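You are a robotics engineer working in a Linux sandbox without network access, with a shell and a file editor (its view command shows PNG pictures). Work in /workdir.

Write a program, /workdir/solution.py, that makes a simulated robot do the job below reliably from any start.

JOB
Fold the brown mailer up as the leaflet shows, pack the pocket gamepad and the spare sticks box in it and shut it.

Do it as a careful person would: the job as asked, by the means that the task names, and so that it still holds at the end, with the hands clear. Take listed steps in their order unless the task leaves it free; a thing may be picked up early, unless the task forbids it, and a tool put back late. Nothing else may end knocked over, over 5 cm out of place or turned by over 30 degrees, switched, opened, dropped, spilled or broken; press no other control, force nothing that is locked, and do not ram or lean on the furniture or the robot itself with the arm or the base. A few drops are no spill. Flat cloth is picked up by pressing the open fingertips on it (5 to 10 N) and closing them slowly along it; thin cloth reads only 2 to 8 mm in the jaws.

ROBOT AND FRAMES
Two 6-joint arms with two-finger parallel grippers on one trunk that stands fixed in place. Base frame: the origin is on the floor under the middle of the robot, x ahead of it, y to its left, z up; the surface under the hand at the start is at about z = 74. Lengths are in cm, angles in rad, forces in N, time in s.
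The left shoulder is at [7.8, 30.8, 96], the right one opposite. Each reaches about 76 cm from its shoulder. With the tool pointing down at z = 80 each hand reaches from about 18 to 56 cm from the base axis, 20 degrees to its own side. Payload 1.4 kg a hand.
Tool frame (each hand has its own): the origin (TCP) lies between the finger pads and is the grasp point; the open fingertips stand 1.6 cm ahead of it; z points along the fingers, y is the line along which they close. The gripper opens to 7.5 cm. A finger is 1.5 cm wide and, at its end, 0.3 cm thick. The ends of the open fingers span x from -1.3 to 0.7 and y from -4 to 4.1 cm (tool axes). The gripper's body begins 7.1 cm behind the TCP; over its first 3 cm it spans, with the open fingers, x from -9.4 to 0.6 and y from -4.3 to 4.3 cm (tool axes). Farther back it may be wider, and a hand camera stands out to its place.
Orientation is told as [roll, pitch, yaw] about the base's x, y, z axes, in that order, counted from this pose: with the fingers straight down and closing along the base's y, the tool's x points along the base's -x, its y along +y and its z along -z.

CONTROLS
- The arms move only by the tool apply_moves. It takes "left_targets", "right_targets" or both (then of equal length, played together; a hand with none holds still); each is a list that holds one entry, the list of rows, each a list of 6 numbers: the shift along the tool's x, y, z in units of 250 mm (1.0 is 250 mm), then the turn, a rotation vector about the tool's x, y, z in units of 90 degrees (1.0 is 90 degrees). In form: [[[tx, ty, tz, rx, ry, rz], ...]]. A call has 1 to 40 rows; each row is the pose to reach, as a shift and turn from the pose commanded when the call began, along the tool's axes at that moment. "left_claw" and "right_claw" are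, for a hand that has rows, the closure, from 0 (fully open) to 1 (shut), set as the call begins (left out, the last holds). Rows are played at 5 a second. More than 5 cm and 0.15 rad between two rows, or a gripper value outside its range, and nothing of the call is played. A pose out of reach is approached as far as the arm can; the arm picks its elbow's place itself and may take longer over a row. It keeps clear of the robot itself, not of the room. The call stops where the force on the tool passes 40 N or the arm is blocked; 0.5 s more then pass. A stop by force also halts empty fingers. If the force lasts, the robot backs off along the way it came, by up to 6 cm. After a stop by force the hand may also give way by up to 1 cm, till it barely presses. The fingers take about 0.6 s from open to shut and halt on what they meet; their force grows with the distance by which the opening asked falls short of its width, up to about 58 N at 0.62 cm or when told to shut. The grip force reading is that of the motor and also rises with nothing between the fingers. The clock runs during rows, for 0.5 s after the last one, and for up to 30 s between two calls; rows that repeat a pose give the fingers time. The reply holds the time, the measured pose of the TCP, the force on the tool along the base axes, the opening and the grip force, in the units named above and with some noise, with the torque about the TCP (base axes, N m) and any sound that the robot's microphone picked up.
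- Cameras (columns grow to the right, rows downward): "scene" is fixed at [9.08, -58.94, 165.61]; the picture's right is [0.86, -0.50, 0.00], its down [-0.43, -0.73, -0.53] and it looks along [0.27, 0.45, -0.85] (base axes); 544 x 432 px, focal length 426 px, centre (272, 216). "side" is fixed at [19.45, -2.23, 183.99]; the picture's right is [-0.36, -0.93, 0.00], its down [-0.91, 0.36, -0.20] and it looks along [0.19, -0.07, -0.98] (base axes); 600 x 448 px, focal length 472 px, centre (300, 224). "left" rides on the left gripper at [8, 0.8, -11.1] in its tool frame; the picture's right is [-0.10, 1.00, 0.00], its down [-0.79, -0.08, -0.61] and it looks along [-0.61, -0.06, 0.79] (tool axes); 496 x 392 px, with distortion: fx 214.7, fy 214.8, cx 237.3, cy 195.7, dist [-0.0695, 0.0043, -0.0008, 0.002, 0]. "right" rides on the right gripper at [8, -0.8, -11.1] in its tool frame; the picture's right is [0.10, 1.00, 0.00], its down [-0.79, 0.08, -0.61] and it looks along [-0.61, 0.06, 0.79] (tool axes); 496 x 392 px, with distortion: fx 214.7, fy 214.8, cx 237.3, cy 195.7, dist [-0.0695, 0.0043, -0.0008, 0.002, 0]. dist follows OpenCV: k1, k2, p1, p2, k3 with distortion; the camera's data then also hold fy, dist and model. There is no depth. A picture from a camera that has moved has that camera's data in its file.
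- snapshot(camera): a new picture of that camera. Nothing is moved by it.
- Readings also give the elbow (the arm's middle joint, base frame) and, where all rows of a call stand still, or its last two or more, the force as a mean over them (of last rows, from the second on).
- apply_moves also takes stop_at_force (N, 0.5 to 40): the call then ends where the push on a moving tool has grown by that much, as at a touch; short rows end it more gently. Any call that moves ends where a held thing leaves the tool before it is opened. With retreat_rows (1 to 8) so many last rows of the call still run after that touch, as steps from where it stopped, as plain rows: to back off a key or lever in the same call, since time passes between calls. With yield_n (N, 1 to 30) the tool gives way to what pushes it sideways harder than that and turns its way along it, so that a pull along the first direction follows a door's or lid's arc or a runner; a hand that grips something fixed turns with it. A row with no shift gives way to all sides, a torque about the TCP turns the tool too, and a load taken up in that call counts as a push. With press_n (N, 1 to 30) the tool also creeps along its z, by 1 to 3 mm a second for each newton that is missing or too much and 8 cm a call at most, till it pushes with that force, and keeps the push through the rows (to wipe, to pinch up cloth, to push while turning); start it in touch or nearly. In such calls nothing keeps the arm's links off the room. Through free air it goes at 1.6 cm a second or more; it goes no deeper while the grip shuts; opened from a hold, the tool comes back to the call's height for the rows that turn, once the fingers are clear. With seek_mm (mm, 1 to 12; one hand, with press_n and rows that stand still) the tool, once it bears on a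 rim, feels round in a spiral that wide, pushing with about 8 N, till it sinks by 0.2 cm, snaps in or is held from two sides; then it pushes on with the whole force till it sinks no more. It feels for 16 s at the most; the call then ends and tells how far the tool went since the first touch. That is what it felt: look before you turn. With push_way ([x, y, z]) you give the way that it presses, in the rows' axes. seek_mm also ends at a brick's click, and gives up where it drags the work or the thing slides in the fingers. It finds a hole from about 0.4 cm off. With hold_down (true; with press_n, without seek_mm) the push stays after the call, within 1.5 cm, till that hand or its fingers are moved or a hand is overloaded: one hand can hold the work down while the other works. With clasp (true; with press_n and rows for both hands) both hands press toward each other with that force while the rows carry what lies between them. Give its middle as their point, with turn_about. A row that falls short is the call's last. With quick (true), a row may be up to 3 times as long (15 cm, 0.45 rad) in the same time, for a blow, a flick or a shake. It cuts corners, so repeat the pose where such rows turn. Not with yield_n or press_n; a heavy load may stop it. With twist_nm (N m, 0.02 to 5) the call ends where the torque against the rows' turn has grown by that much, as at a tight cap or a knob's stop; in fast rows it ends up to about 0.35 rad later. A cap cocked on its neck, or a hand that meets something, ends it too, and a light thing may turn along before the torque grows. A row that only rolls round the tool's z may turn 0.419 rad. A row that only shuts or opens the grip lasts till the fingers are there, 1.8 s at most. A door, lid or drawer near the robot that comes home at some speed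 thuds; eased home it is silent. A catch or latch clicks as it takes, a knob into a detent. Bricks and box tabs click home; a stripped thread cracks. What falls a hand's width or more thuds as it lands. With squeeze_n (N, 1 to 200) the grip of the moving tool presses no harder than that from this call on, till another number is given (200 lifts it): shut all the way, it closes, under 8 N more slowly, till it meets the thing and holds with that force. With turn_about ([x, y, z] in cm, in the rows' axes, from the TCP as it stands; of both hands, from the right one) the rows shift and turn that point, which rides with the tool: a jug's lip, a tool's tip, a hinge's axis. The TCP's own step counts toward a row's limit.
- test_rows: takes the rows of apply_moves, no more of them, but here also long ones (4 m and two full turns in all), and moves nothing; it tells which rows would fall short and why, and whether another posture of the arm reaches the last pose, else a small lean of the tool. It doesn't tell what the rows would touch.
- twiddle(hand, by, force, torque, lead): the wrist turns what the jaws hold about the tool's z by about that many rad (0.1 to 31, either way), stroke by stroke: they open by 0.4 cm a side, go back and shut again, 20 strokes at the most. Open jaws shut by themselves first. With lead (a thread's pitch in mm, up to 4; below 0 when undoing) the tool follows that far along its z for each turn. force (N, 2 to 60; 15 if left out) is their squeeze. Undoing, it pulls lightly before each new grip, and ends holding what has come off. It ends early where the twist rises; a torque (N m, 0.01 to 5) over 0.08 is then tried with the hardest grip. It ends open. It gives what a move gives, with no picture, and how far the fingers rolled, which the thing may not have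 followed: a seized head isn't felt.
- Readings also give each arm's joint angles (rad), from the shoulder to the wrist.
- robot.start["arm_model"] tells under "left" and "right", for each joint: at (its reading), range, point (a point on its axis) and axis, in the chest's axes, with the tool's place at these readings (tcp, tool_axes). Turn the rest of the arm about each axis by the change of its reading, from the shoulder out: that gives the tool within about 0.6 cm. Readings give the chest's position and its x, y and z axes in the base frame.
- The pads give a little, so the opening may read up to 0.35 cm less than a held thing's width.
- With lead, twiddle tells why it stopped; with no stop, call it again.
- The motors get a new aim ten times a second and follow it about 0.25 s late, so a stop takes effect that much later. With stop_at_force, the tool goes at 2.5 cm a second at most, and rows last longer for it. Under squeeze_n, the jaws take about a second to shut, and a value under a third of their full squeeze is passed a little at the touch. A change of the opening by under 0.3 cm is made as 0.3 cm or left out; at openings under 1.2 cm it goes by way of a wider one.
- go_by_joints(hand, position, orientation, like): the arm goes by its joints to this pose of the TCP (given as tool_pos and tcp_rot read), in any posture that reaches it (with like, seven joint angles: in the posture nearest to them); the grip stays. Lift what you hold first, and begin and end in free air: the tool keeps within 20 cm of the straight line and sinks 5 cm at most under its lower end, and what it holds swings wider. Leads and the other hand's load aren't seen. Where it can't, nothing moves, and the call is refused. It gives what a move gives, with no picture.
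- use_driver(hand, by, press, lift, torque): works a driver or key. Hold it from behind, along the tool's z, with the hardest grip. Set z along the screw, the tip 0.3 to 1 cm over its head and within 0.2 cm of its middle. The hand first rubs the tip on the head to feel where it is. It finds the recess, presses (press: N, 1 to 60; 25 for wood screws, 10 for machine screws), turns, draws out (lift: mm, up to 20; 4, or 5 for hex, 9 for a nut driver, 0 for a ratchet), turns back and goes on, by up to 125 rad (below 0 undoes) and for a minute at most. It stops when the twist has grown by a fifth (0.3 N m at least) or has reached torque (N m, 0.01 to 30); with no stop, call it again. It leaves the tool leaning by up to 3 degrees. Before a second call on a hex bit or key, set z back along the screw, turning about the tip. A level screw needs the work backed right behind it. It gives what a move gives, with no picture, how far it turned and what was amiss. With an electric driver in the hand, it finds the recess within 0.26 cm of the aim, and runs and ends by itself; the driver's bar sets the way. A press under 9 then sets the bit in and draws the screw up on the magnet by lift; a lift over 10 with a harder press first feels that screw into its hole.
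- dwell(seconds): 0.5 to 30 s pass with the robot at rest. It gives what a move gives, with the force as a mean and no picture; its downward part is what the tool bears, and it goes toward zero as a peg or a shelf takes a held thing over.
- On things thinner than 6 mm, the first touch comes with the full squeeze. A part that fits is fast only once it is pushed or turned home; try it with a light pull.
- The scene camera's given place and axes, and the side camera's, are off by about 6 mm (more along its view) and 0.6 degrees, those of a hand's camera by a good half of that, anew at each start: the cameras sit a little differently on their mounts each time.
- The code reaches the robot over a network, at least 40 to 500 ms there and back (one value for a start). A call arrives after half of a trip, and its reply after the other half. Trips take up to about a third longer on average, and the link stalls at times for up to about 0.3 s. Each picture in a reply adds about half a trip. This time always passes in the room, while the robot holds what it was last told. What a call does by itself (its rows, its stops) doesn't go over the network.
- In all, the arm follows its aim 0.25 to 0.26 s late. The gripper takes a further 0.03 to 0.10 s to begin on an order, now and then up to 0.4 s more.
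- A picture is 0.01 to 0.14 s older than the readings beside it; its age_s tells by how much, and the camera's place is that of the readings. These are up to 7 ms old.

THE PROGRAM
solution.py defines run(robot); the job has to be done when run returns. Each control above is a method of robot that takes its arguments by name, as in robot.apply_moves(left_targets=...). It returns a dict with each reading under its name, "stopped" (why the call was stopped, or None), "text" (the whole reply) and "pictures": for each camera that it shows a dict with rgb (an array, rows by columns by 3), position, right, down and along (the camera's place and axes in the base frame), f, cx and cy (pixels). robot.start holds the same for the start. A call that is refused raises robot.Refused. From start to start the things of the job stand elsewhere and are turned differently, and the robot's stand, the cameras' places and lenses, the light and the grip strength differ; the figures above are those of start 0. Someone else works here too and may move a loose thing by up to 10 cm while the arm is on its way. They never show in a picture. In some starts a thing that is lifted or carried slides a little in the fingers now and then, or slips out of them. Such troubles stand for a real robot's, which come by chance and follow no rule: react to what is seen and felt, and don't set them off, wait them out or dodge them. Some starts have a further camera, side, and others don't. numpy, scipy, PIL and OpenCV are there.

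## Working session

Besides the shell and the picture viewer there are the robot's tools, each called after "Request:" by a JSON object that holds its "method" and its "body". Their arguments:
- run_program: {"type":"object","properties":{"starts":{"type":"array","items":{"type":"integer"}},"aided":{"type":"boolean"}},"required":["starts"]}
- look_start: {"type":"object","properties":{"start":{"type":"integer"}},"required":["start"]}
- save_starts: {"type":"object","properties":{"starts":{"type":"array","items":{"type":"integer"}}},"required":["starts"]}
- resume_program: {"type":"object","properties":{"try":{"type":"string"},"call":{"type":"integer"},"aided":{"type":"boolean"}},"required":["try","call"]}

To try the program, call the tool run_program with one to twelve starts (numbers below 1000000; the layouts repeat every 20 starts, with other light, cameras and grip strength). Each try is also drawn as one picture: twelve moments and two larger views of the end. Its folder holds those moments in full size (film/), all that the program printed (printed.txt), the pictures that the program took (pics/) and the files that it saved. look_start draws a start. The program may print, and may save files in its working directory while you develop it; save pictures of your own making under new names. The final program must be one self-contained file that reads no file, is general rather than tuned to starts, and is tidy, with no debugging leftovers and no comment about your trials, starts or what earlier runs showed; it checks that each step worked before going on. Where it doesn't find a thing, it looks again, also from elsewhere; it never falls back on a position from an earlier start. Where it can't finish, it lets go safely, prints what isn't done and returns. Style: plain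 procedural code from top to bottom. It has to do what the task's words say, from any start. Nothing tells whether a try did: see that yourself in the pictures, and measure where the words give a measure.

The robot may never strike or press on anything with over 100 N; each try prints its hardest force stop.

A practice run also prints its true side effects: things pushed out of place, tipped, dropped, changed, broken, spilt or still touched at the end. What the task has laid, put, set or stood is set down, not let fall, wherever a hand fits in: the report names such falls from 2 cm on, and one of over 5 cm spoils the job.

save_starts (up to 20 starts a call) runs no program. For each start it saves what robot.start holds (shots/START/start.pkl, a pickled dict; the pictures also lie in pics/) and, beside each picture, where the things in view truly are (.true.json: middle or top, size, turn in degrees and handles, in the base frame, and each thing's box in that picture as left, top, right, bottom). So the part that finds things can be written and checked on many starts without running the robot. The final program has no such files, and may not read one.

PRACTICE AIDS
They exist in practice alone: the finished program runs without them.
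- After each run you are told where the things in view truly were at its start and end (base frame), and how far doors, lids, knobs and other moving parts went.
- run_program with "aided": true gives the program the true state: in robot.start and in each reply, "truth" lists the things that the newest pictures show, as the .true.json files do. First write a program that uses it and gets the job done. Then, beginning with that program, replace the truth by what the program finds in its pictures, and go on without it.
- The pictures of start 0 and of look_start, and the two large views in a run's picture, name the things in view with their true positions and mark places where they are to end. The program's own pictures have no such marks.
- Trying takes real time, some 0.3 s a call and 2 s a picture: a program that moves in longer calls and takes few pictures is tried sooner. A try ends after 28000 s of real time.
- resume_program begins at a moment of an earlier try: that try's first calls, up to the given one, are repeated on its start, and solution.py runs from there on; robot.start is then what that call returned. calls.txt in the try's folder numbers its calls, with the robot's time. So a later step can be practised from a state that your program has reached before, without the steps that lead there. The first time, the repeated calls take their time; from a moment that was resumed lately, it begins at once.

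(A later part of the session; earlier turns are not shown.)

```bash
cd /workdir && ls && wc -l src/*.py && mkdir -p old/src_v6 && cp src/*.py old/src_v6/ && cat mk.sh && cat t/ed.py && cat t/lg.sh
```

```text
__pycache__
geo.py
lib0.py
lib1.py
m.sh
mk.sh
mock.py
mont.py
off.py
old
pics
plan.py
pr.sh
runs
shots
solution.py
src
st.py
start0
t
  311 src/arm.py
  194 src/dbg.py
    1 src/empty.py
  706 src/job.py
   73 src/model.py
    3 src/saved.py
  278 src/see.py
 1566 total
#!/bin/bash
# mk.sh final | mk.sh SHADOW STOP [extra files]
cd /workdir
if [ "$1" = final ]; then cat src/arm.py src/model.py src/see.py src/job.py > solution.py
else
sh=$1; st=$2; shift; shift
(cat src/arm.py src/model.py src/see.py src/job.py src/dbg.py src/saved.py; echo "SHADOW, STOP = $sh, $st"; for f in "$@"; do cat $f; done) > solution.py
fi
python3 -m py_compile solution.py; date
A,J,E,M,G='/workdir/src/arm.py','/workdir/src/job.py','/workdir/src/see.py','/workdir/src/model.py','/workdir/src/dbg.py'
def sub(f,a,b,n=1):
    s=open(f).read(); assert s.count(a)>=1,(f,a); assert n==0 or s.count(a)==n,(s.count(a),a); open(f,'w').write(s.replace(a,b))
def func(f,name,text):
    """replace a whole top-level function"""
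    s=open(f).read(); i=s.index('\ndef %s('%name)+1; j=s.find('\n\n\n',i); j=len(s) if j<0 else j
    open(f,'w').write(s[:i]+text.strip('\n')+(s[j:] if j<len(s) else '\n')) if text else open(f,'w').write(s[:i]+s[j+3:])
#!/bin/bash
# lg.sh RUN START STAGE [grep pattern] 
awk -v s=$3 '/^STAGE/{p=($2==s)} p' /workdir/runs/$(printf %03d $1)_start$2/log.txt | grep -E "${4:-.}" | sed -E 's/ w0.00//g; s/<do_job:[0-9]+//; s/; the comm.*//; s/\(the readings[^)]*\)//; s/^([0-9]+) [0-9]+ /\1 /; s/([(,])-0(\.0)?([,)])/\10\3/g; s/([(,-])0\./\1./g; s/ +/ /g' | cut -c1-${W:-200}
```

```bash
cd /workdir && cat src/job.py
```

```text
def other(hand):
    return HANDS[hand == "left"]


def shifted(w, dz=0.0, push=None, step=None):
    """The same waypoint higher up, or with another push or pace."""
    w = w + np.r_[0, 0, dz, np.zeros(8)]
    w[6:9] = w[6:9] if push is None else push
    w[9] = w[9] if step is None else step
    return w


def backed(w, distance):
    """The same waypoint, drawn back along the fingers."""
    w = shifted(w, 0, 0, 2.5)
    w[:3] -= distance * tool(w)[:3, 2]
    return w


def aside(hand, tip, yaw, lean):
    """A waypoint in the free air on a hand's side of the mailer."""
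    return spot(tip, yaw, lean, step=4, side=SIDE[hand], frame=np.clip(S["box"], [34, -8, -10], [40, 8, 10]))


def beside(hand, like=None):
    """The place high beside the mailer where a hand waits, looks and turns, with the hand turned as in the waypoint like."""
    w = aside(hand, (-2, 23, 15), 0, (-8, 17))
    if like is not None:
        w[3:6] = like[3], *(0.5 * (like[4:6] + w[4:6]))
    return w


def travel(goals, claws={}):
    """Take free hands to waypoints. A hand that has far to turn does so beside the mailer."""
    paths = {}
    for h, w in goals.items():
        now = S["goal"][h]
        paths[h] = [beside(h, now), beside(h), beside(h, w), w] if abs(now[3] - w[3]) > 35 else [w]
        paths[h] = [shifted(p, 0, 0, 4) for p in paths[h]]
        S["trim"][h] = np.zeros(3)
    move(paths, claws)


def press_on(spots, claws={}, height=5.0):
    """Come down on the card from above and then push as the waypoints say."""
    move({h: [shifted(w, height, 0, 4), shifted(w, 0.9, 0, 2.5)] for h, w in spots.items()}, claws)
    for h in spots:
        trim(h)
    move({h: [shifted(w, -0.45, 0, 0.35), w] for h, w in spots.items()})


def settled(hand):
    """The hand's goal, moved to where its fingers stand, so that they drag nothing along as the push ends."""
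    return S["goal"][hand] + np.r_[0.8 * off_goal(hand)[:2], np.zeros(9)]


def lift_off(hands, height=5.0):
    move({h: [shifted(settled(h), 0, 0), shifted(settled(h), height, 0, 2.5)] for h in hands})


def let_go(hand, back=5.0, width=7.5):
    """Stop pushing, open the fingers and draw them back along their length."""
    w = settled(hand)
    if np.any(w[6:9]):
        move({hand: [shifted(w, 0, (0, 0, -2))]}, {hand: claw(opening(hand) + 0.35)})
    move({hand: [shifted(w, 0, 0)] * 2}, {hand: claw(width)}, squeeze_n=200)
    move({hand: [backed(w, back)]})
    S["trim"][hand] = np.zeros(3)


def calibrate():
    """Find the flat blank, and learn from pictures of it in many postures where the hands and their cameras truly are."""
    for lookout in ((30, 17, 21), (36, 23, 21), (29, 13, 17), (33, 19, 19)):
        for h in sorted(HANDS, key=lambda h: SIDE[h] * S["goal"][h][1]):
            jump(h, spot(lookout, side=SIDE[h], frame=(0, 0, 0)))
        views = [dict(v, weight=0.5) for v in photos(HANDS)]
        S["box"], score = best_match(views, "card", CARD, BLANK, range(-76, 77, 4), 3)
        if score < 0.4:
            continue
        frame = np.clip(S["box"], [30, -5, -8], [34, 5, 8])
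        for h in HANDS:
            jump(other(h), spot((0, 30, 17), side=-SIDE[h], frame=frame))
            for posture in [((2, 6, 12), 0, (0, 0)), ((-3, 2, 8), -50, (-16, -18)), ((0, 6, 8), -80, (-4, 25)), ((10, 3, 7), -25, (-20, 30)),
                            ((3, 12, 7), -27, (25, 15)), ((-2, 12, 6), 20, (-10, 28)), ((2, 0, 9), 70, (0, 5))]:
                jump(h, spot(*posture, side=SIDE[h], frame=frame))
                views.append(dict(photos([h])[0], weight=1.0))
        for h in HANDS[::-1]:
            jump(h, beside(h))
        views += [dict(v, weight=0.5) for v in photos(HANDS)]
        for v in views:
            v["seen"], v["count"] = flat_fit(v, inv(eye(v)) @ flat_pose(*S["box"]))
        good = [v for v in views if v["count"] > 80]
        if all(sum(v["hand"] == h for v in good) >= 7 for h in HANDS) and fit_arms(good, S["box"]).max() < 2.5:
            S["views"] = views
            return map_table(views)
    raise GiveUp("the flat mailer wasn't found")


def look(creases=()):
    """Find the mailer's place and the angles of these creases with the free hands' cameras; from elsewhere too, if need be."""
    hands = [h for h in HANDS if h != S["holder"]]
    bent = {n for n in PANELS if S["angles"][n] or n in creases}
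    loose = {"lid"} if S["angles"]["outerL"] > 70 else {"back", "floor"} if bent == {"back"} else {"back", "front"} & bent
    creases = sorted({*creases, *loose})
    S["views"] = []
    for lookout in (((-2, 23, 15), 0, (-8, 17)), ((4, 25, 17), -30, (0, 15))):
        travel({h: aside(h, *lookout) for h in hands})
        for h in hands:
            if h in S["adrift"] and not S["holder"]:
                jump(h, S["goal"][h])
        S["views"] += photos(hands)
        if find_mailer(S["views"], creases) > 0.8:
            return
        creases = sorted({*creases, *bent})
    raise GiveUp("the mailer can't be made out")


def locate(name):
    """Where a thing lies on the table. If the last pictures don't show it, the hands look round."""
    place = find_thing(name, S["views"])
    for lookout in (((10, 26, 15), 0, (-8, 0)), ((8, 30, 12), -30, (0, -5)), ((-2, 32, 17), 0, (0, 0))):
        if place is None:
            travel({h: aside(h, *lookout) for h in HANDS})
            S["views"] = photos(HANDS)
            place = find_thing(name, S["views"])
    if place is None:
        raise GiveUp("the %s wasn't found" % name)
    return place


def grasp(hand, place):
    """The waypoint for taking a thing at (x, y, yaw): the way round that suits the arm, leaning no more than its reach needs."""
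    inward = (6, 30 * SIDE[hand]) - place[:2]
    for lean in range(0, 31, 3):
        for yaw in sorted(place[2] % 180 - [0, 180], key=lambda yaw: abs(yaw + 30 * SIDE[hand])):
            w = np.r_[place[:2], TABLE + 0.45 + lean / 60, yaw, lean * inward / np.linalg.norm(inward), 0, 0, 0, 2.5, 0]
            goal = tool(shifted(w, 5))
            if np.abs(true_pose(hand, joints_for(hand, goal)[0]) - goal).max() < 0.1:
                return w
    raise Failed("the %s hand can't reach %s" % (hand, place[:2].round()))


def holds(hand, name):
    return abs(opening(hand) - THINGS[name]["width"]) < 0.45


def take(name):
    """Pick a thing up by its long sides, once a close look shows that it lies where the hand has gone. Tells the hand."""
    place = locate(name)
    hand = HANDS[int(place[1] < S["box"][1])]
    travel({other(hand): beside(other(hand))})
    down = grasp(hand, place)
    way = [aside(hand, (4, 28, 11), SIDE[hand] * w[3], (0, 0)) for w in (S["goal"][hand], down)]
    move({hand: way + [shifted(down, 7, step=4)]}, {hand: 0}, squeeze_n=200)
    for _ in range(4):
        move({hand: [shifted(down, 4)]})
        place = find_thing(name, photos([hand]), place)
        if place is None:
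            raise Failed("the %s has gone" % name)
        aimed, down = down, grasp(hand, place)
        if np.linalg.norm((down - aimed)[:2]) < 1.5 and abs(down[3] - aimed[3]) < 12:
            break
    trim(hand)
    move({hand: [shifted(down, 2.5), shifted(down, 1, step=1.0), shifted(down, step=0.5)]})
    if off_goal(hand)[2] > 0.8:
        raise Failed("a finger came down on the %s" % name)
    move({hand: [down] * 4}, {hand: 1}, squeeze_n=15)
    if not holds(hand, name):
        raise Failed("the %s isn't in the hand" % name)
    S["taken"] = hand, name, down
    move({hand: [shifted(down, 1.5, step=1.0)]}, again=0)
    return hand


def set_down(hand, w):
    """Lower the held thing till the fingertips are at the waypoint, and let it go if it has got there."""
    name = S["taken"][1]
    move({hand: [backed(w, 1.5)]}, again=0)
    trim(hand, (1, 1, 0))
    move({hand: [shifted(w, 0, 0, 0.6), shifted(w, 0, (0, 0, -2))]}, again=0)
    if off_goal(hand)[2] > 1.2 or not holds(hand, name):
        raise Failed("the %s didn't get to its place" % name)
    S["taken"] = None
    move({hand: [shifted(w, 0, 0)] * 2}, {hand: claw(THINGS[name]["width"] + 0.6)}, squeeze_n=200)
    move({hand: [shifted(backed(w, 2.5), step=1.0), backed(w, 9)]})


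def better_place(name, busy):
    """A place (x, y, yaw) nearby with more room for a thing that is in the way; None if it isn't, or there is none."""
    places = {n: locate(n) for n in THINGS}
    shapes = {n: footprint([THINGS[n]["outline"]], places[n]) for n in THINGS}
    others = (S["mat"] & ~S["free"] & ~widened(shapes[name], 3)) | shapes[[n for n in THINGS if n != name][0]]
    here = distance_to(busy)[shapes[name]].min() - 2.2
    if here > -1:
        return None
    room = np.min([distance_to(busy) - 2.2, distance_to(others) - 2.2, distance_to(~S["mat"]) - 0.5], 0)
    side = np.sign(places[name][1] - S["box"][1])
    reach = np.linalg.norm(GRID - (6, 30 * side), axis=-1)
    toil = 0.03 * np.linalg.norm(GRID - places[name][:2], axis=-1) + 0.15 * np.maximum(abs(reach - 35) - 11, 0) + 9 * (side * GRID[..., 1] < 5)
    found = []
    for turn in range(-90, 90, 15):
        kernel = footprint([THINGS[name]["outline"]], np.array([0, 0, places[name][2] + turn]), 0, np.full(2, -7), (29, 29))
        least = cv2.erode(np.minimum(room, 0.5), np.uint8(kernel))
        cell = np.unravel_index(np.argmax(least - toil), toil.shape)
        found.append((least[cell] - toil[cell] - abs(turn) / 400, least[cell], *GRID[cell], places[name][2] + turn))
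    return np.array(max(found)[2:]) if max(found)[1] > here + 0.7 else None


def park(name, busy):
    place = better_place(name, busy)
    hand = take(name)
    set_down(hand, grasp(hand, place))


def put_in(name, floor):
    """Set a thing down lengthwise in the middle of the mailer, at this height. The hand leans away from the upright lid."""
    hand = take(name)
    down = spot((1.2, 0.7, floor + 1.0), -90, (-13, 0), side=SIDE[hand])
    way = [aside(hand, (4, 28, 9), SIDE[hand] * S["goal"][hand][3], (0, 0)), aside(hand, (-2, 25, 9), -90, (-10, 0))]
    move({hand: [shifted(S["goal"][hand], 6, 0, 2.5)] + [shifted(w, step=3) for w in way] + [backed(down, 8 - floor)]}, again=0)
    trim(hand)
    set_down(hand, down)


def packed(name, floor):
    """Whether the last pictures show a thing in the mailer."""
    place = find_thing(name, S["views"], S["box"], floor)
    return place is not None and np.all(abs(carry(inv(flat_pose(*S["box"])), (*place[:2], 0))[:2]) < (4, 7))


def slide(target, force=7.0):
    """Press a finger on each side of the mailer and draw it to (x, y, yaw). A hand that falls short draws a little harder."""
    def on(hand, frame, push=(0, 0, 0)):
        w = spot((1.0, 12.5, 0.3), step=1.5, side=SIDE[hand], frame=frame)
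        w[3:9] = np.r_[-60 * SIDE[hand], 0, 8 * SIDE[hand], push]
        return w

    def way(hand, frame):
        step = (on(hand, frame + 0.1 * course) - on(hand, frame))[:2]
        return step / max(np.linalg.norm(step), 0.04)

    def tips():
        return np.array([carry(where(h), TIP)[:2] for h in HANDS])

    travel({h: shifted(on(h, S["box"]), 7) for h in HANDS}, {h: 1 for h in HANDS})
    press_on({h: on(h, S["box"], (0, 0, -force)) for h in HANDS})
    first, start = tips(), S["box"]
    pull = dict.fromkeys(HANDS, 0.43 * force)
    for _ in range(6):
        course = target - S["box"]
        frames = np.linspace(S["box"], target, 5)
        move({h: [on(h, f, np.r_[pull[h] * way(h, f), -force]) for f in frames] for h in HANDS}, rest=1)
        turn = np.degrees(np.angle(complex(*(tips()[0] - tips()[1])) / complex(*(first[0] - first[1]))))
        S["box"] = np.r_[tips().mean(0) + rot("z", turn)[:2, :2] @ (start[:2] - first.mean(0)), start[2] + turn]
        if np.all(np.abs(S["box"] - target) < [0.5, 0.9, 1.8]):
            break
        for h in HANDS:
            short = (on(h, target) - on(h, S["box"]))[:2] @ way(h, target)
            pull[h] = min(pull[h] + np.clip(0.35 * short, -0.6, 0.45), 0.75 * force)
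    move({h: [shifted(settled(h), 0, (0, 0, -force))] for h in HANDS})
    lift_off(HANDS)


def crack(hand, edge, out, top):
    """Stand one finger on the card and catch a flap's edge with the other, then tip the hand by top degrees, and the flap
    with it. edge is a place on the flap's edge, and out is 1 or -1 as that edge looks along x."""
    foot = np.array(edge) - (7.05 * out, 0)

    def astride(tilt, width=7.45, inward=0.0, share=1.0):
        c, s = dirs(tilt)
        part = (1 - share) * width
        return spot((foot[0] + part * c * out, foot[1], 0.22 - part * s), -90, (out * tilt, 0), (-inward * out, 0, -21),
                    finger=out * (part - width / 2), side=SIDE[hand])

    def tips():
        T = inv(flat_pose(*S["box"])) @ where(hand)
        return sorted(carry(T, [TIP + [0, s * opening(hand) / 2, 0] for s in (1, -1)]) * [1, SIDE[hand], 1], key=lambda p: p[0] * out)

    tilt = 1.6
    travel({hand: shifted(astride(tilt, share=0.85), 7)}, {hand: 0})
    press_on({hand: astride(tilt, share=0.85)})
    for _ in range(3):
        inner, outer = tips()
        high = outer[2] - inner[2] + 0.26
        if abs(high) < 0.06:
            break
        tilt += 10 * high
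        move({hand: [astride(tilt, share=0.85)]})
    move({hand: [astride(tilt, 7.1, 1.5, 0.85)]}, {hand: 1}, rest=3, squeeze_n=8)
    width = opening(hand)
    if width > 6.2:
        foot[0] = tips()[0][0] - S["trim"][hand][0]
        angles = np.r_[-1:3, 3.5, 5, 7, 9:top + 1:3]
        move({hand: [astride(tilt + 1.5, width, 2, 0.7)] * 2 + [astride(tilt, width, 6, 0.9)] + [astride(-a, width, 6) for a in angles]},
             {hand: 1}, squeeze_n=10)
    let_go(hand)


def behind_flap(angle, length, depth, along=0.0, torque=0.0):
    """For a fingertip that pushes a flap up from behind, depth below its edge: its way out from the crease and its height,
    and the same two parts of its push. along is the push toward the crease that keeps the edge on the finger."""
    c, s = dirs(angle)
    if angle <= 90:
        out, up = length * c + 0.45, length * s + 0.15 - depth
    else:
        out, up = (length - depth) * c + 0.35 * s, (length - depth) * s + 0.15 - 0.15 * c
    across = torque / (length - depth * (angle > 70))
    return out, max(up, 0.35), -along * c - across * s, -along * s + across * c


def raise_back(hand, top, seconds):
    """Get a finger behind a wing of the lid and swing the back wall up to this angle, while the other hand holds the floor down."""
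    def at(angle, along=0.0, torque=0.0, clear=0.0, step=2.5):
        out, up, push_out, push_up = behind_flap(angle, 16.4, 1.9, along, torque)
        far = np.clip(S["box"][0] + out - 42, 0, 12) * np.clip((angle - 15) / 25, 0, 1)
        return spot((5.66 + out + clear, 9.75, up), np.interp(angle, [10, 100, 170], [80, 65, 50]),
                    (np.interp(angle, [10, 100], [3, 8]) - 1.6 * far, 3), (push_out, 0, push_up), step, side=SIDE[hand])

    def pushing(angle, torque=20, step=2.5):
        return at(angle, np.interp(angle, [20, 45, 60, 90], [3.5, 2.2, 1.5, 0]), torque, step=step)
< truncated lines 323-398 >
...d(hand, 0, 5, tilt), shifted(on_lid(hand, 0, 5), step=0.5)]})
        S["angles"]["back"] = 90
    else:
        travel({hand: spot((-2.8, 12, 10), -90, (-4, 54), side=SIDE[hand])}, {hand: 1})
        press_on({hand: spot((-2.8, 9.05, 7.05), -90, (-4, 54), (0, 0, -15), side=SIDE[hand])}, height=1.5)
    S.update(holder=hand, held_by=part)
    look()


def drag(target):
    """Take the mailer by its upright lid and draw it to (x, y, yaw)."""
    hand = S["holder"] or "left"
    hold(hand, "lid")
    move({hand: [on_lid(hand), on_lid(hand, 0.5)]})
    S["box"] = target
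    move({hand: [on_lid(hand, 0.5), on_lid(hand)]})
    release()


def fold_ear(hand, end):
    """Swing the ear of the back wall (end 1) or of the front wall (end -1) far in, so that it comes to rest about square."""
    def at(angle, torque=0.0, clear=0.0):
        c, s = dirs(angle)
        off = clear + np.interp(angle, [0, 30], [1.0 + 0.3 * end, 0.65])
        lean = [np.interp(angle, [0, 90, 150], v) for v in (([-8, -18, -33], [32, 34, 33]) if end > 0 else ([-8, 0, 5], [25, 25, 24]))]
        return spot((end * (5.95 - 4.1 * s + off * c), 9.5 + 4.1 * c + off * s, 2.4), 72, lean,
                    np.array([-end * c, -s, 0]) * torque / 4.5, 2.0, side=SIDE[hand])

    start = at(-8 + 8 * end, clear=1.2)
    travel({hand: start + np.r_[rot("z", S["box"][2]) @ (0, 4 * SIDE[hand], 3), np.zeros(8)]}, {hand: 1})
    move({hand: [start]})
    trim(hand)
    move({hand: [at(0), at(20, 4)] + [at(a, 4.5) for a in (40, 60, 80, 100, 118, 135)] + [at(152, 5)]}, rest=15)
    move({hand: [at(135, 3.5), at(115, 2), at(95, 0.5), at(80, clear=0.5), at(75, clear=2.0), spot((-2, 19, 7), 72, (-5, 25), side=SIDE[hand])]})


def fold_ears(hand):
    hold(other(hand), "lid")
    for wall, end in (("back", 1), ("front", -1)):
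        if S["angles"][wall + hand[0].upper()] < 70:
            fold_ear(hand, end)


def right_front(hand):
    """Tip the front wall inward, so that it comes to rest as upright as it can."""
    at = lambda x, z, push=0, step=2.5: spot((x, 8, z), 0, (-15, 10), (push, 0, 0), step, side=SIDE[hand])
    travel({hand: at(-10.5, 10)}, {hand: 1})
    move({hand: [at(-10.5, 4.5), at(-6.6, 4.5, 1.5, 1.0)]}, rest=2)
    move({hand: [at(-10, 4.5), at(-10, 10), beside(hand)]})


def at_side(hand, y, z, lean, push=(0, 0), step=1.5, finger=0.0):
    """A waypoint for a hand that works on its side wall, with its jaws across the wall."""
    yaw, lean = turn_and_lean(rot("x", -lean) @ attitude(0, (np.interp(lean, [15, 50], [-17, -5]), 0)))
    return spot((-3.3, y, z), yaw, lean, (0, *push), step, finger, SIDE[hand])


def raise_side(hand):
    """The hand on the lid tips the mailer, so that this one gets under the side flap and raises it."""
    at = lambda *a, **k: at_side(hand, *a, **k)

    def raising(angle, width=0.0):
        c, s = dirs(angle)
        r = np.interp(angle, [0, 35, 90], [11.6, 10.0, 9.2])
        return at(9.82 + r * c, 0.3 + r * s, np.interp(angle, [40, 80], [48, 54]), (-0.8 * s, 0.8 * c), finger=-width / 2)

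    holder = other(hand)
    travel({hand: at(25, 8, 40)}, {hand: 1})
    move({hand: [at(25, 4, 48, step=2.5), at(25, 2, 48)], holder: [on_lid(holder), on_lid(holder, 1)]})
    trim(hand)
    move({hand: [at(24.5, 1.2, 48), at(21.6, 1.2, 48), raising(12)]})
    move({holder: [on_lid(holder), on_lid(holder, 0, 9)], hand: [raising(16), raising(22)]})
    S["box"] = S["box"] + rot("z", S["box"][2]) @ (0, 0.6 * SIDE[holder], 0)  # it comes down a little nearer to the holding hand
    move({hand: [raising(a) for a in (35, 50, 62)]})
    move({hand: [raising(65, 1.6)]}, {hand: claw(1.6)})
    move({hand: [raising(68, 3.2), raising(78, 3.2)]}, {hand: claw(3.2)})


def latch_side(hand):
    """With the outer fingertip on the outer wall, the flat of the inner finger bends the flap over and presses the ridge hard:
    the tabs only drop into their slots once its outer crease has given. The hand then turns upright, pinches the walls over
    the ears and, with a light grip, draws the inner one down till its tabs click."""
    def at(z, lean, push=(0, 0), width=3.2, y=9.97, step=1.0):
        return at_side(hand, y, z, lean, push, step, width / 2)

    trim(hand, (1, 0, 1))
    move({hand: [at(5.7, 54, (-1.5, 0), y=11.5), at(5.0, 54, (-3, -2), step=0.5)]})
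    move({hand: [at(4.3, 54, (-2, -5), step=0.4)]})
    if S["pressed"] != hand:
        move({hand: [at(3.7, 54, (-2, -9), step=0.3), at(3.3, 54, (-2, -20))]}, rest=10)
        S["pressed"] = hand
        move({hand: [at(3.3, 40, (-2, -12))]})
    move({hand: [at(3.3, 25, (-1, -5)), at(2.9, 12, (-1, -2)), at(2.8, 0, (-1, -1))]})
    move({hand: [at(2.8, 0, width=2.0)]}, {hand: claw(2.0)})
    S["clicks"] = 0
    move({hand: [at(2.8, 0, width=0.9)]}, {hand: 1}, rest=3, squeeze_n=200)
    for squeeze, push in ((4, 0), (4, 4), (4, 7), (4, 10), (8, 13)):
        if not S["clicks"] and tip_at(hand)[2] > 1.2:
            move({hand: [at(2.8, 0, (0, -push), 0.9)]}, {hand: 1}, rest=2, squeeze_n=squeeze)
    S["goal"][hand][2] += min(off_goal(hand)[2], 0)
    let_go(hand, 7, 3.0)


def fold_side(hand):
    outer = S["angles"]["outer" + hand[0].upper()]
    if outer > 78:
        return hold(hand, "ridge")  # the wall stands, but its tabs aren't right home
    hold(other(hand), "lid")
    if outer > 25:
        travel({hand: at_side(hand, 17, 4.0, 54, finger=1.6)}, {hand: claw(3.2)})
        move({hand: [at_side(hand, 13, 4.2, 54, finger=1.6)]})
    else:
        if S["angles"]["outer" + other(hand)[0].upper()] < 25:
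            right_front(hand)
        raise_side(hand)
    latch_side(hand)


def latched(hand):
    return S["angles"]["outer" + hand[0].upper()] > 78 and (S["clicks"] or (S["holder"], S["held_by"]) == (hand, "ridge"))


def on_flap(hand, lid, crease, turn, reach, lean, push=(0, 0, 0), step=2.0):
    """A waypoint for holding one of the lid's flaps, in the lid's own axes: crease is a point of the flap's crease, turn the
    flap's rotation about it, and reach the way from there to the fingertips. lid is the lid's angle."""
    R = rot("y", -lid)
    yaw, lean = turn_and_lean(R @ turn @ attitude(-90, (0, lean)))
    return spot([5.66, 0, 6.44] + R @ (crease + turn @ reach), yaw, lean, R @ push, step, side=SIDE[hand])


def fold_wing(hand):
    """Take a wing by its faces and turn it about its crease. Then, with one finger behind the lid, the other presses it nearly
    flat: it springs back to about square."""
    held = lambda angle: on_flap(hand, -6, (0, 8.67, 6.6), rot("z", angle), (0, 2.9, 0), 55)
    at = lambda x, y: on_flap(hand, -4, (x, y, 6.6), np.eye(3), (0, 0, 0), 60, step=1.2)
    hold(other(hand), "ridge")
    if S["angles"]["wing" + hand[0].upper()] < 35:
        travel({hand: backed(held(0), 6)}, {hand: claw(5)})
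        trim(hand)
        move({hand: [held(0)]})
        move({hand: [held(0)] * 3}, {hand: 1}, squeeze_n=200)
        move({hand: [held(a) for a in np.linspace(0, 126, 13)[1:]]}, rest=2)
        move({hand: [held(a) for a in (114, 102, 90, 78)]})
        let_go(hand, 6, 2.5)
        move({hand: [backed(held(a), 7) for a in (50, 25)]})
    travel({hand: backed(at(-1.3, 11.5), 3)}, {hand: claw(5)})
    move({hand: [at(-1.3, 11.5)]})
    trim(hand)
    move({hand: [at(-1.3, 7.2)]})
    move({hand: [at(-1.6, 6.0)]}, {hand: claw(3.5)})
    move({hand: [at(-0.45, 4.8)]}, {hand: claw(1.2)}, rest=8)
    move({hand: [at(-1.3, 7.2)]}, {hand: claw(4.4)})
    move({hand: [at(-1.3, 11), backed(at(-1.3, 11), 4)]})


def fold_tuck(hand):
    """Take the tuck by its faces and bend it over; the lid leans back with that."""
    at = lambda lid, angle, push=0: on_flap(hand, lid, (0, 1.5, 11), rot("y", -angle), (0, 0, 2.3), 22, (push, 0, -push))
    hold(other(hand), "ridge")
    travel({hand: spot((7.6, 13, 20.3), -90, (-4, 22), side=SIDE[hand])}, {hand: 0})
    trim(hand)
    move({hand: [shifted(at(-11, 15), 0.7), at(-11, 15)]})
    move({hand: [at(-11, 15, 0.5)] * 3}, {hand: 1}, squeeze_n=200)
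    move({hand: [at(-16, 29, 1.3), at(-21, 43, 2), at(-26, 58, 2.3)]})
    move({hand: [at(-31, 74, 2.3), at(-35, 90, 2.5), at(-39, 103, 2.5), at(-43, 115, 2.5)]}, rest=2)
    move({hand: [at(-37, 98, 1.5), at(-31, 81, 0.7), at(-25, 64)]})
    let_go(hand, 6, 3.5)
    move({hand: [spot((4, 14, 22), -90, (-15, 10), side=SIDE[hand])]})


def shut_lid(hand):
    """Take the lid and the tuck between the fingers like a roof, squeeze it till the tuck will pass the front wall, and turn
    it about the lid's crease. The finger on the lid then presses it home."""
    def at(lid, tuck, lean, width, inward=0.0, step=1.2):
        tip = rot("y", -lid) @ ([0, 0, 11] + rot("y", -tuck) @ [0.15, 0, 3.6])
        way = tip / np.linalg.norm(tip)
        return spot([5.66, 3.5, 6.44] + tip + rot("y", lean) @ [width / 2, 0, 0], -90, (lean, 0),
                    -inward * way + 0.8 * (lid > -10) * rot("y", -90) @ way, step, side=SIDE[hand])

    def on_top(lid, lean, width, force):
        tip = rot("y", -lid) @ [0.15, 0, 7.5]
        return spot([5.66, 3.5, 6.44] + tip - rot("y", lean) @ [width / 2, 0, 0], -90, (lean, 0),
                    rot("y", -lid) @ [-force, 0, 0], 1.2, side=SIDE[hand])

    hold(other(hand), "ridge")
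    travel({hand: spot((5, 14, 22), -90, (-15, 10), side=SIDE[hand])}, {hand: claw(4.8)})
    move({hand: [shifted(at(-19, 60, -18, 4.8, step=3), 2)]})
    trim(hand)
    move({hand: [at(-19, 60, -18, 4.8), at(-6, 74, -5, 4.8, 1.0), at(8, 88, 6, 4.8, 2.2)]})
    move({hand: [at(17, 101, 9, 4.8, 3.2), at(24, 107, 9, 4.8, 3.5)]})
    trim(hand)
    move({hand: [at(24, 112, 9, 4.0, 2.5)]}, {hand: claw(4.0)})
    release()
    for lid in (38, 50, 60, 69):
        trim(hand)
        move({hand: [at(lid, 112, 33 - lid, 4.0, 0.6)]})
    move({hand: [on_top(71, -12, 4.7, 2.5)]}, {hand: claw(4.7)})
    move({hand: [on_top(78, 3, 5.8, 3), on_top(91, 12, 5.8, 5), on_top(92, 12, 5.8, 9)]}, {hand: claw(5.8)}, rest=8)
    lift_off([hand])


def withdraw():
    """Put back what is being carried, let go of the card, and take the hands back beside the mailer, the holding one last."""
    for h in sorted(HANDS, key=lambda h: h == S["holder"]):
        with contextlib.suppress(Failed, S["robot"].Refused):
            if S["taken"] and S["taken"][0] == h and holds(*S["taken"][:2]):
                down = S["taken"][2]
                way = [aside(h, (x, 27, 9), SIDE[h] * w[3], (0, 0)) for x, w in ((-2, S["goal"][h]), (4, down))]
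                move({h: [shifted(S["goal"][h], TABLE + 9 - S["goal"][h][2]), *way, shifted(down, 7)]}, again=0)
                set_down(h, down)
        with contextlib.suppress(Failed, S["robot"].Refused):
            if h == S["holder"]:
                release()
        with contextlib.suppress(Failed, S["robot"].Refused):
            if np.linalg.norm((S["goal"][h] - beside(h))[:3]) > 3:
                let_go(h, 7, opening(h) + 1.5)
                travel({h: beside(h)})
        with contextlib.suppress(Failed, S["robot"].Refused):
            jump(h, beside(h))
    S["taken"] = None


def repeat(what, done, step, *args, rests={}):
    """Do a step and look at the outcome till done tells that it has worked. rests are the angles that it should leave."""
    for _ in range(6):
        if done():
            return
        if S["place"] is not None and np.any(abs(S["box"] - S["place"]) > [1.7, 3.0, 6.0]):
            bring_to(S["place"])
        try:
            step(*args)
            S["angles"].update(rests)
        except (Failed, S["robot"].Refused) as why:
            print("%s: %s; trying again" % (what, why))
            withdraw()
        look(rests)
    if not done():
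        raise GiveUp("couldn't " + what)


def fold(what, rests, slack, step, *args):
    """Repeat a step till these creases are seen to rest no more than slack short of their angles."""
    repeat(what, lambda: all(S["angles"][n] > angle - slack for n, angle in rests.items()), step, *args, rests=rests)


def bring_to(place):
    """Bring the mailer to (x, y, yaw); from now on it is brought back there whenever it has strayed."""
    S["place"] = None
    repeat("bring the mailer within reach", lambda: np.all(abs(S["box"] - place) < [0.9, 1.6, 3.2]),
           slide if S["angles"]["back"] < 60 else drag, place)
    S["place"] = place


def choose_places():
    """Where the blank should lie while its lid is raised, where it is folded, and the part of the table that this needs."""
    def area(x0, x1, y):
        return [(x0, -y), (x1, -y), (x1, y), (x0, y)]

    y = np.clip(0.6 * GRID[S["mat"]][:, 1].mean() - 1, -5, 5)
    farthest = max(27.5, GRID[S["mat"]][:, 0].min() + 2)
    room = [x for x in np.arange(27, farthest + 0.1, 0.5) if S["table"][footprint([PANELS["tuck"][3]], np.array([x, y, 0]))].all()]
    near, work = np.array([max(room, default=27), y, 0]), np.array([38.0, y, 0])
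    busy = footprint([area(-6, 6, 23.5), area(-6, 0, 28), area(-10, 12, 17)], work) | footprint([area(20, 25, 13)], near)
    for t in np.linspace(0, 1, 12):
        busy |= footprint(BLANK, S["box"] + t * (near - S["box"])) | footprint([area(-6, 6, 23.5)], near + t * (work - near))
    return near, work, busy


def do_job():
    calibrate()
    near, work, busy = choose_places()
    for name in THINGS:
        repeat("move the %s out of the way" % name, lambda: better_place(name, busy) is None, park, name, busy)

    lead = HANDS[int(work[1] < 0)]
    bring_to(near)
    fold("lift the back wall", dict(back=9.5), 4, crack, lead, (11.62, 11.3), 1, 33)
    fold("raise the lid", dict(back=43), 12, raise_back, lead, 100, 1)
    bring_to(work)
    fold("lift the front wall", dict(front=14), 5, crack, lead, (-11.95, 5), -1, 42)
    fold("fold the front wall up", dict(front=84), 8, raise_front, lead)
    fold("fold the back wall up", dict(back=80), 8, raise_back, lead, 147, 10)
    for hand, k in (("right", "R"), ("left", "L")):
        fold("fold the %s ears in" % hand, {"back" + k: 87, "front" + k: 87}, 17, fold_ears, hand)
    for hand, k in (("left", "L"), ("right", "R")):
        S["clicks"] = 0
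        repeat("latch the %s side wall" % hand, lambda: latched(hand), fold_side, hand, rests={n + k: 90 for n in ("outer", "top", "inner")})

    repeat("let go of the lid", lambda: not S["holder"], release)
    floor = CARD
    for name, thing in THINGS.items():
        repeat("pack the " + name, lambda: packed(name, floor), put_in, name, floor)
        floor += thing["height"]

    S["place"] = None
    for hand, k in (("left", "L"), ("right", "R")):
        fold("fold the lid's %s wing" % hand, {"wing" + k: 92}, 14, fold_wing, hand)
    fold("fold the tuck", dict(tuck=59, lid=-17), 20, fold_tuck, "right")
    fold("shut the lid", dict(lid=91, tuck=90), 6, shut_lid, "right")


def run(robot):
    begin(robot)
    try:
        do_job()
        print("The mailer is folded, packed and shut.")
    except (GiveUp, Failed, robot.Refused) as why:
        withdraw()
        print("The job isn't done:", why)
```

```bash
cd /workdir && sed -n 318,400p src/job.py
```

```text
        return spot((5.66 + out + clear, 9.75, up), np.interp(angle, [10, 100, 170], [80, 65, 50]),
                    (np.interp(angle, [10, 100], [3, 8]) - 1.6 * far, 3), (push_out, 0, push_up), step, side=SIDE[hand])

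    def pushing(angle, torque=20, step=2.5):
        return at(angle, np.interp(angle, [20, 45, 60, 90], [3.5, 2.2, 1.5, 0]), torque, step=step)

    holder, start, rest = other(hand), S["angles"]["back"] - 0.5, 0.6 * top - 12
    hold = (spot((-1, 8.8, 0.3), -94, (-6, 40), (0, 0, -14), side=SIDE[holder]) if top < 120 else
            spot((0, 18, 0.3), -90, (0, 38), (0, 0, -18), side=SIDE[holder]))
    travel({holder: shifted(hold, 9), hand: spot((4, 20, 17), 75, side=SIDE[hand])}, {holder: 1, hand: 1})
    press_on({holder: hold})
    S["box"] = S["box"] + (top < 120) * np.array([0.3, -0.5 * SIDE[holder], 0])  # the slanting finger takes the blank along a little
    move({hand: [shifted(at(start, clear=1.3), 5.5), shifted(at(start, clear=1.3), 3, step=0.9)]})
    trim(hand)
    move({hand: [at(start, clear=1.3, step=1.0), at(start, step=0.6)]})
    move({hand: [pushing(start, 0), pushing(start + 5, step=0.6), pushing(start + 12, step=1.2)]})
    move({hand: [pushing(a) for a in np.linspace(start + 12, top, int((top - start) / 9))[1:]]})
    S["reply"] = S["robot"].dwell(seconds=seconds)
    easing = [at(a, 0, 20 * (a - rest) / (top - rest)) for a in np.linspace(top, rest, 8)[1:]]
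    move({hand: easing + [at(rest, clear=1.0), shifted(at(rest, clear=1.0), 5)]})
    lift_off([holder])


def raise_front(hand):
    """Get a finger behind the front wall and bend it far over, while the other hand holds the floor down."""
    def at(angle, along=0.0, torque=0.0, clear=0.0, step=2.0):
        out, up, push_out, push_up = behind_flap(angle, 6.3, 1.8, along, torque)
        return spot((-5.86 - out - clear, 2.6, up + 0.3), -90, (0, 32), (-push_out, 0, push_up), step, side=SIDE[hand])

    holder, start = other(hand), S["angles"]["front"] - 1
    clear = {h: spot((x, 15, 10), -90, (0, 30), side=SIDE[h]) for h, x in ((holder, 0), (hand, -8))}
    travel(clear, {holder: 1, hand: 1})
    press_on({holder: spot((2.5, 4, 0.3), -90, (-3, 38), (0, 0, -16), side=SIDE[holder])})
    move({hand: [shifted(at(start, clear=1.0), 6), shifted(at(start, clear=1.0), 1.5)]})
    trim(hand)
    move({hand: [at(start, clear=1.0, step=0.7), at(start, step=0.5)]})
    course = [(22, 3.5, 6, 0.5), (35, 3, 12, 0.7), (50, 1.8, 18, 0.8), *[(a, 0, 19, 1.2) for a in (70, 90, 110, 125)], (142, 0, 24, 1.2)]
    move({hand: [at(start, 3.5 * (start < 45))] + [at(a, along, torque, step=step) for a, along, torque, step in course if a > start]})
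    move({hand: [at(152, 0, 48, step=1.2)]}, rest=15)
    move({hand: [at(145, 0, 22), at(125, 0, 11), at(105, 0, 4), at(88), at(80, clear=1.0), shifted(at(80, clear=1.0), 6)]})
    lift_off([holder], 9)
    travel(clear)


def on_lid(hand, lift=0.0, force=0.0, tilt=0.0):
    """A waypoint for holding the edge of the lid, which leans back by tilt."""
    R = rot("y", tilt)
    yaw, lean = turn_and_lean(R @ attitude(-90, (-1, 55 + 5 * lift)))
    return spot(R @ (0, 7.8 + lift, 11.5 + 1.5 * lift) + (5.5, 0, 0), yaw, lean, R @ (0, 0, -force), 1.0, side=SIDE[hand])


def release():
    """The hand that holds the mailer lets go."""
    hand, S["holder"] = S["holder"], None
    if hand:
        w = shifted(settled(hand), 0, 0)
        move({hand: [w]})
        if S["held_by"] == "lid":
            let_go(hand, 10)
        else:
            move({hand: [backed(shifted(w, 0.7), 6)]})
        travel({hand: beside(hand, S["goal"][hand])})


def hold(hand, part):
    """Keep the mailer in place with this hand: by the edge of its upright lid, or by pressing a side wall's ridge down level."""
    if (S["holder"], S["held_by"]) == (hand, part):
        return
    if S["holder"]:
        release()
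        look()
    if part == "lid":
        tilt = np.clip(90 - S["angles"]["back"] - S["angles"]["lid"] / 2, 0, 12)
        travel({hand: backed(on_lid(hand, tilt=tilt), 10)}, {hand: 0})
        move({hand: [shifted(on_lid(hand, tilt=tilt), step=2.5)]})
        trim(hand)
        move({hand: [on_lid(hand, tilt=tilt)]}, {hand: claw(2.0)})
        move({hand: [on_lid(hand, tilt=tilt)]}, {hand: 1}, rest=3, squeeze_n=200)
        if opening(hand) < 0.08:
            raise Failed("the lid isn't in the hand")
        move({hand: [on_lid(hand, 0, 5, tilt), shifted(on_lid(hand, 0, 5), step=0.5)]})
        S["angles"]["back"] = 90
    else:
```

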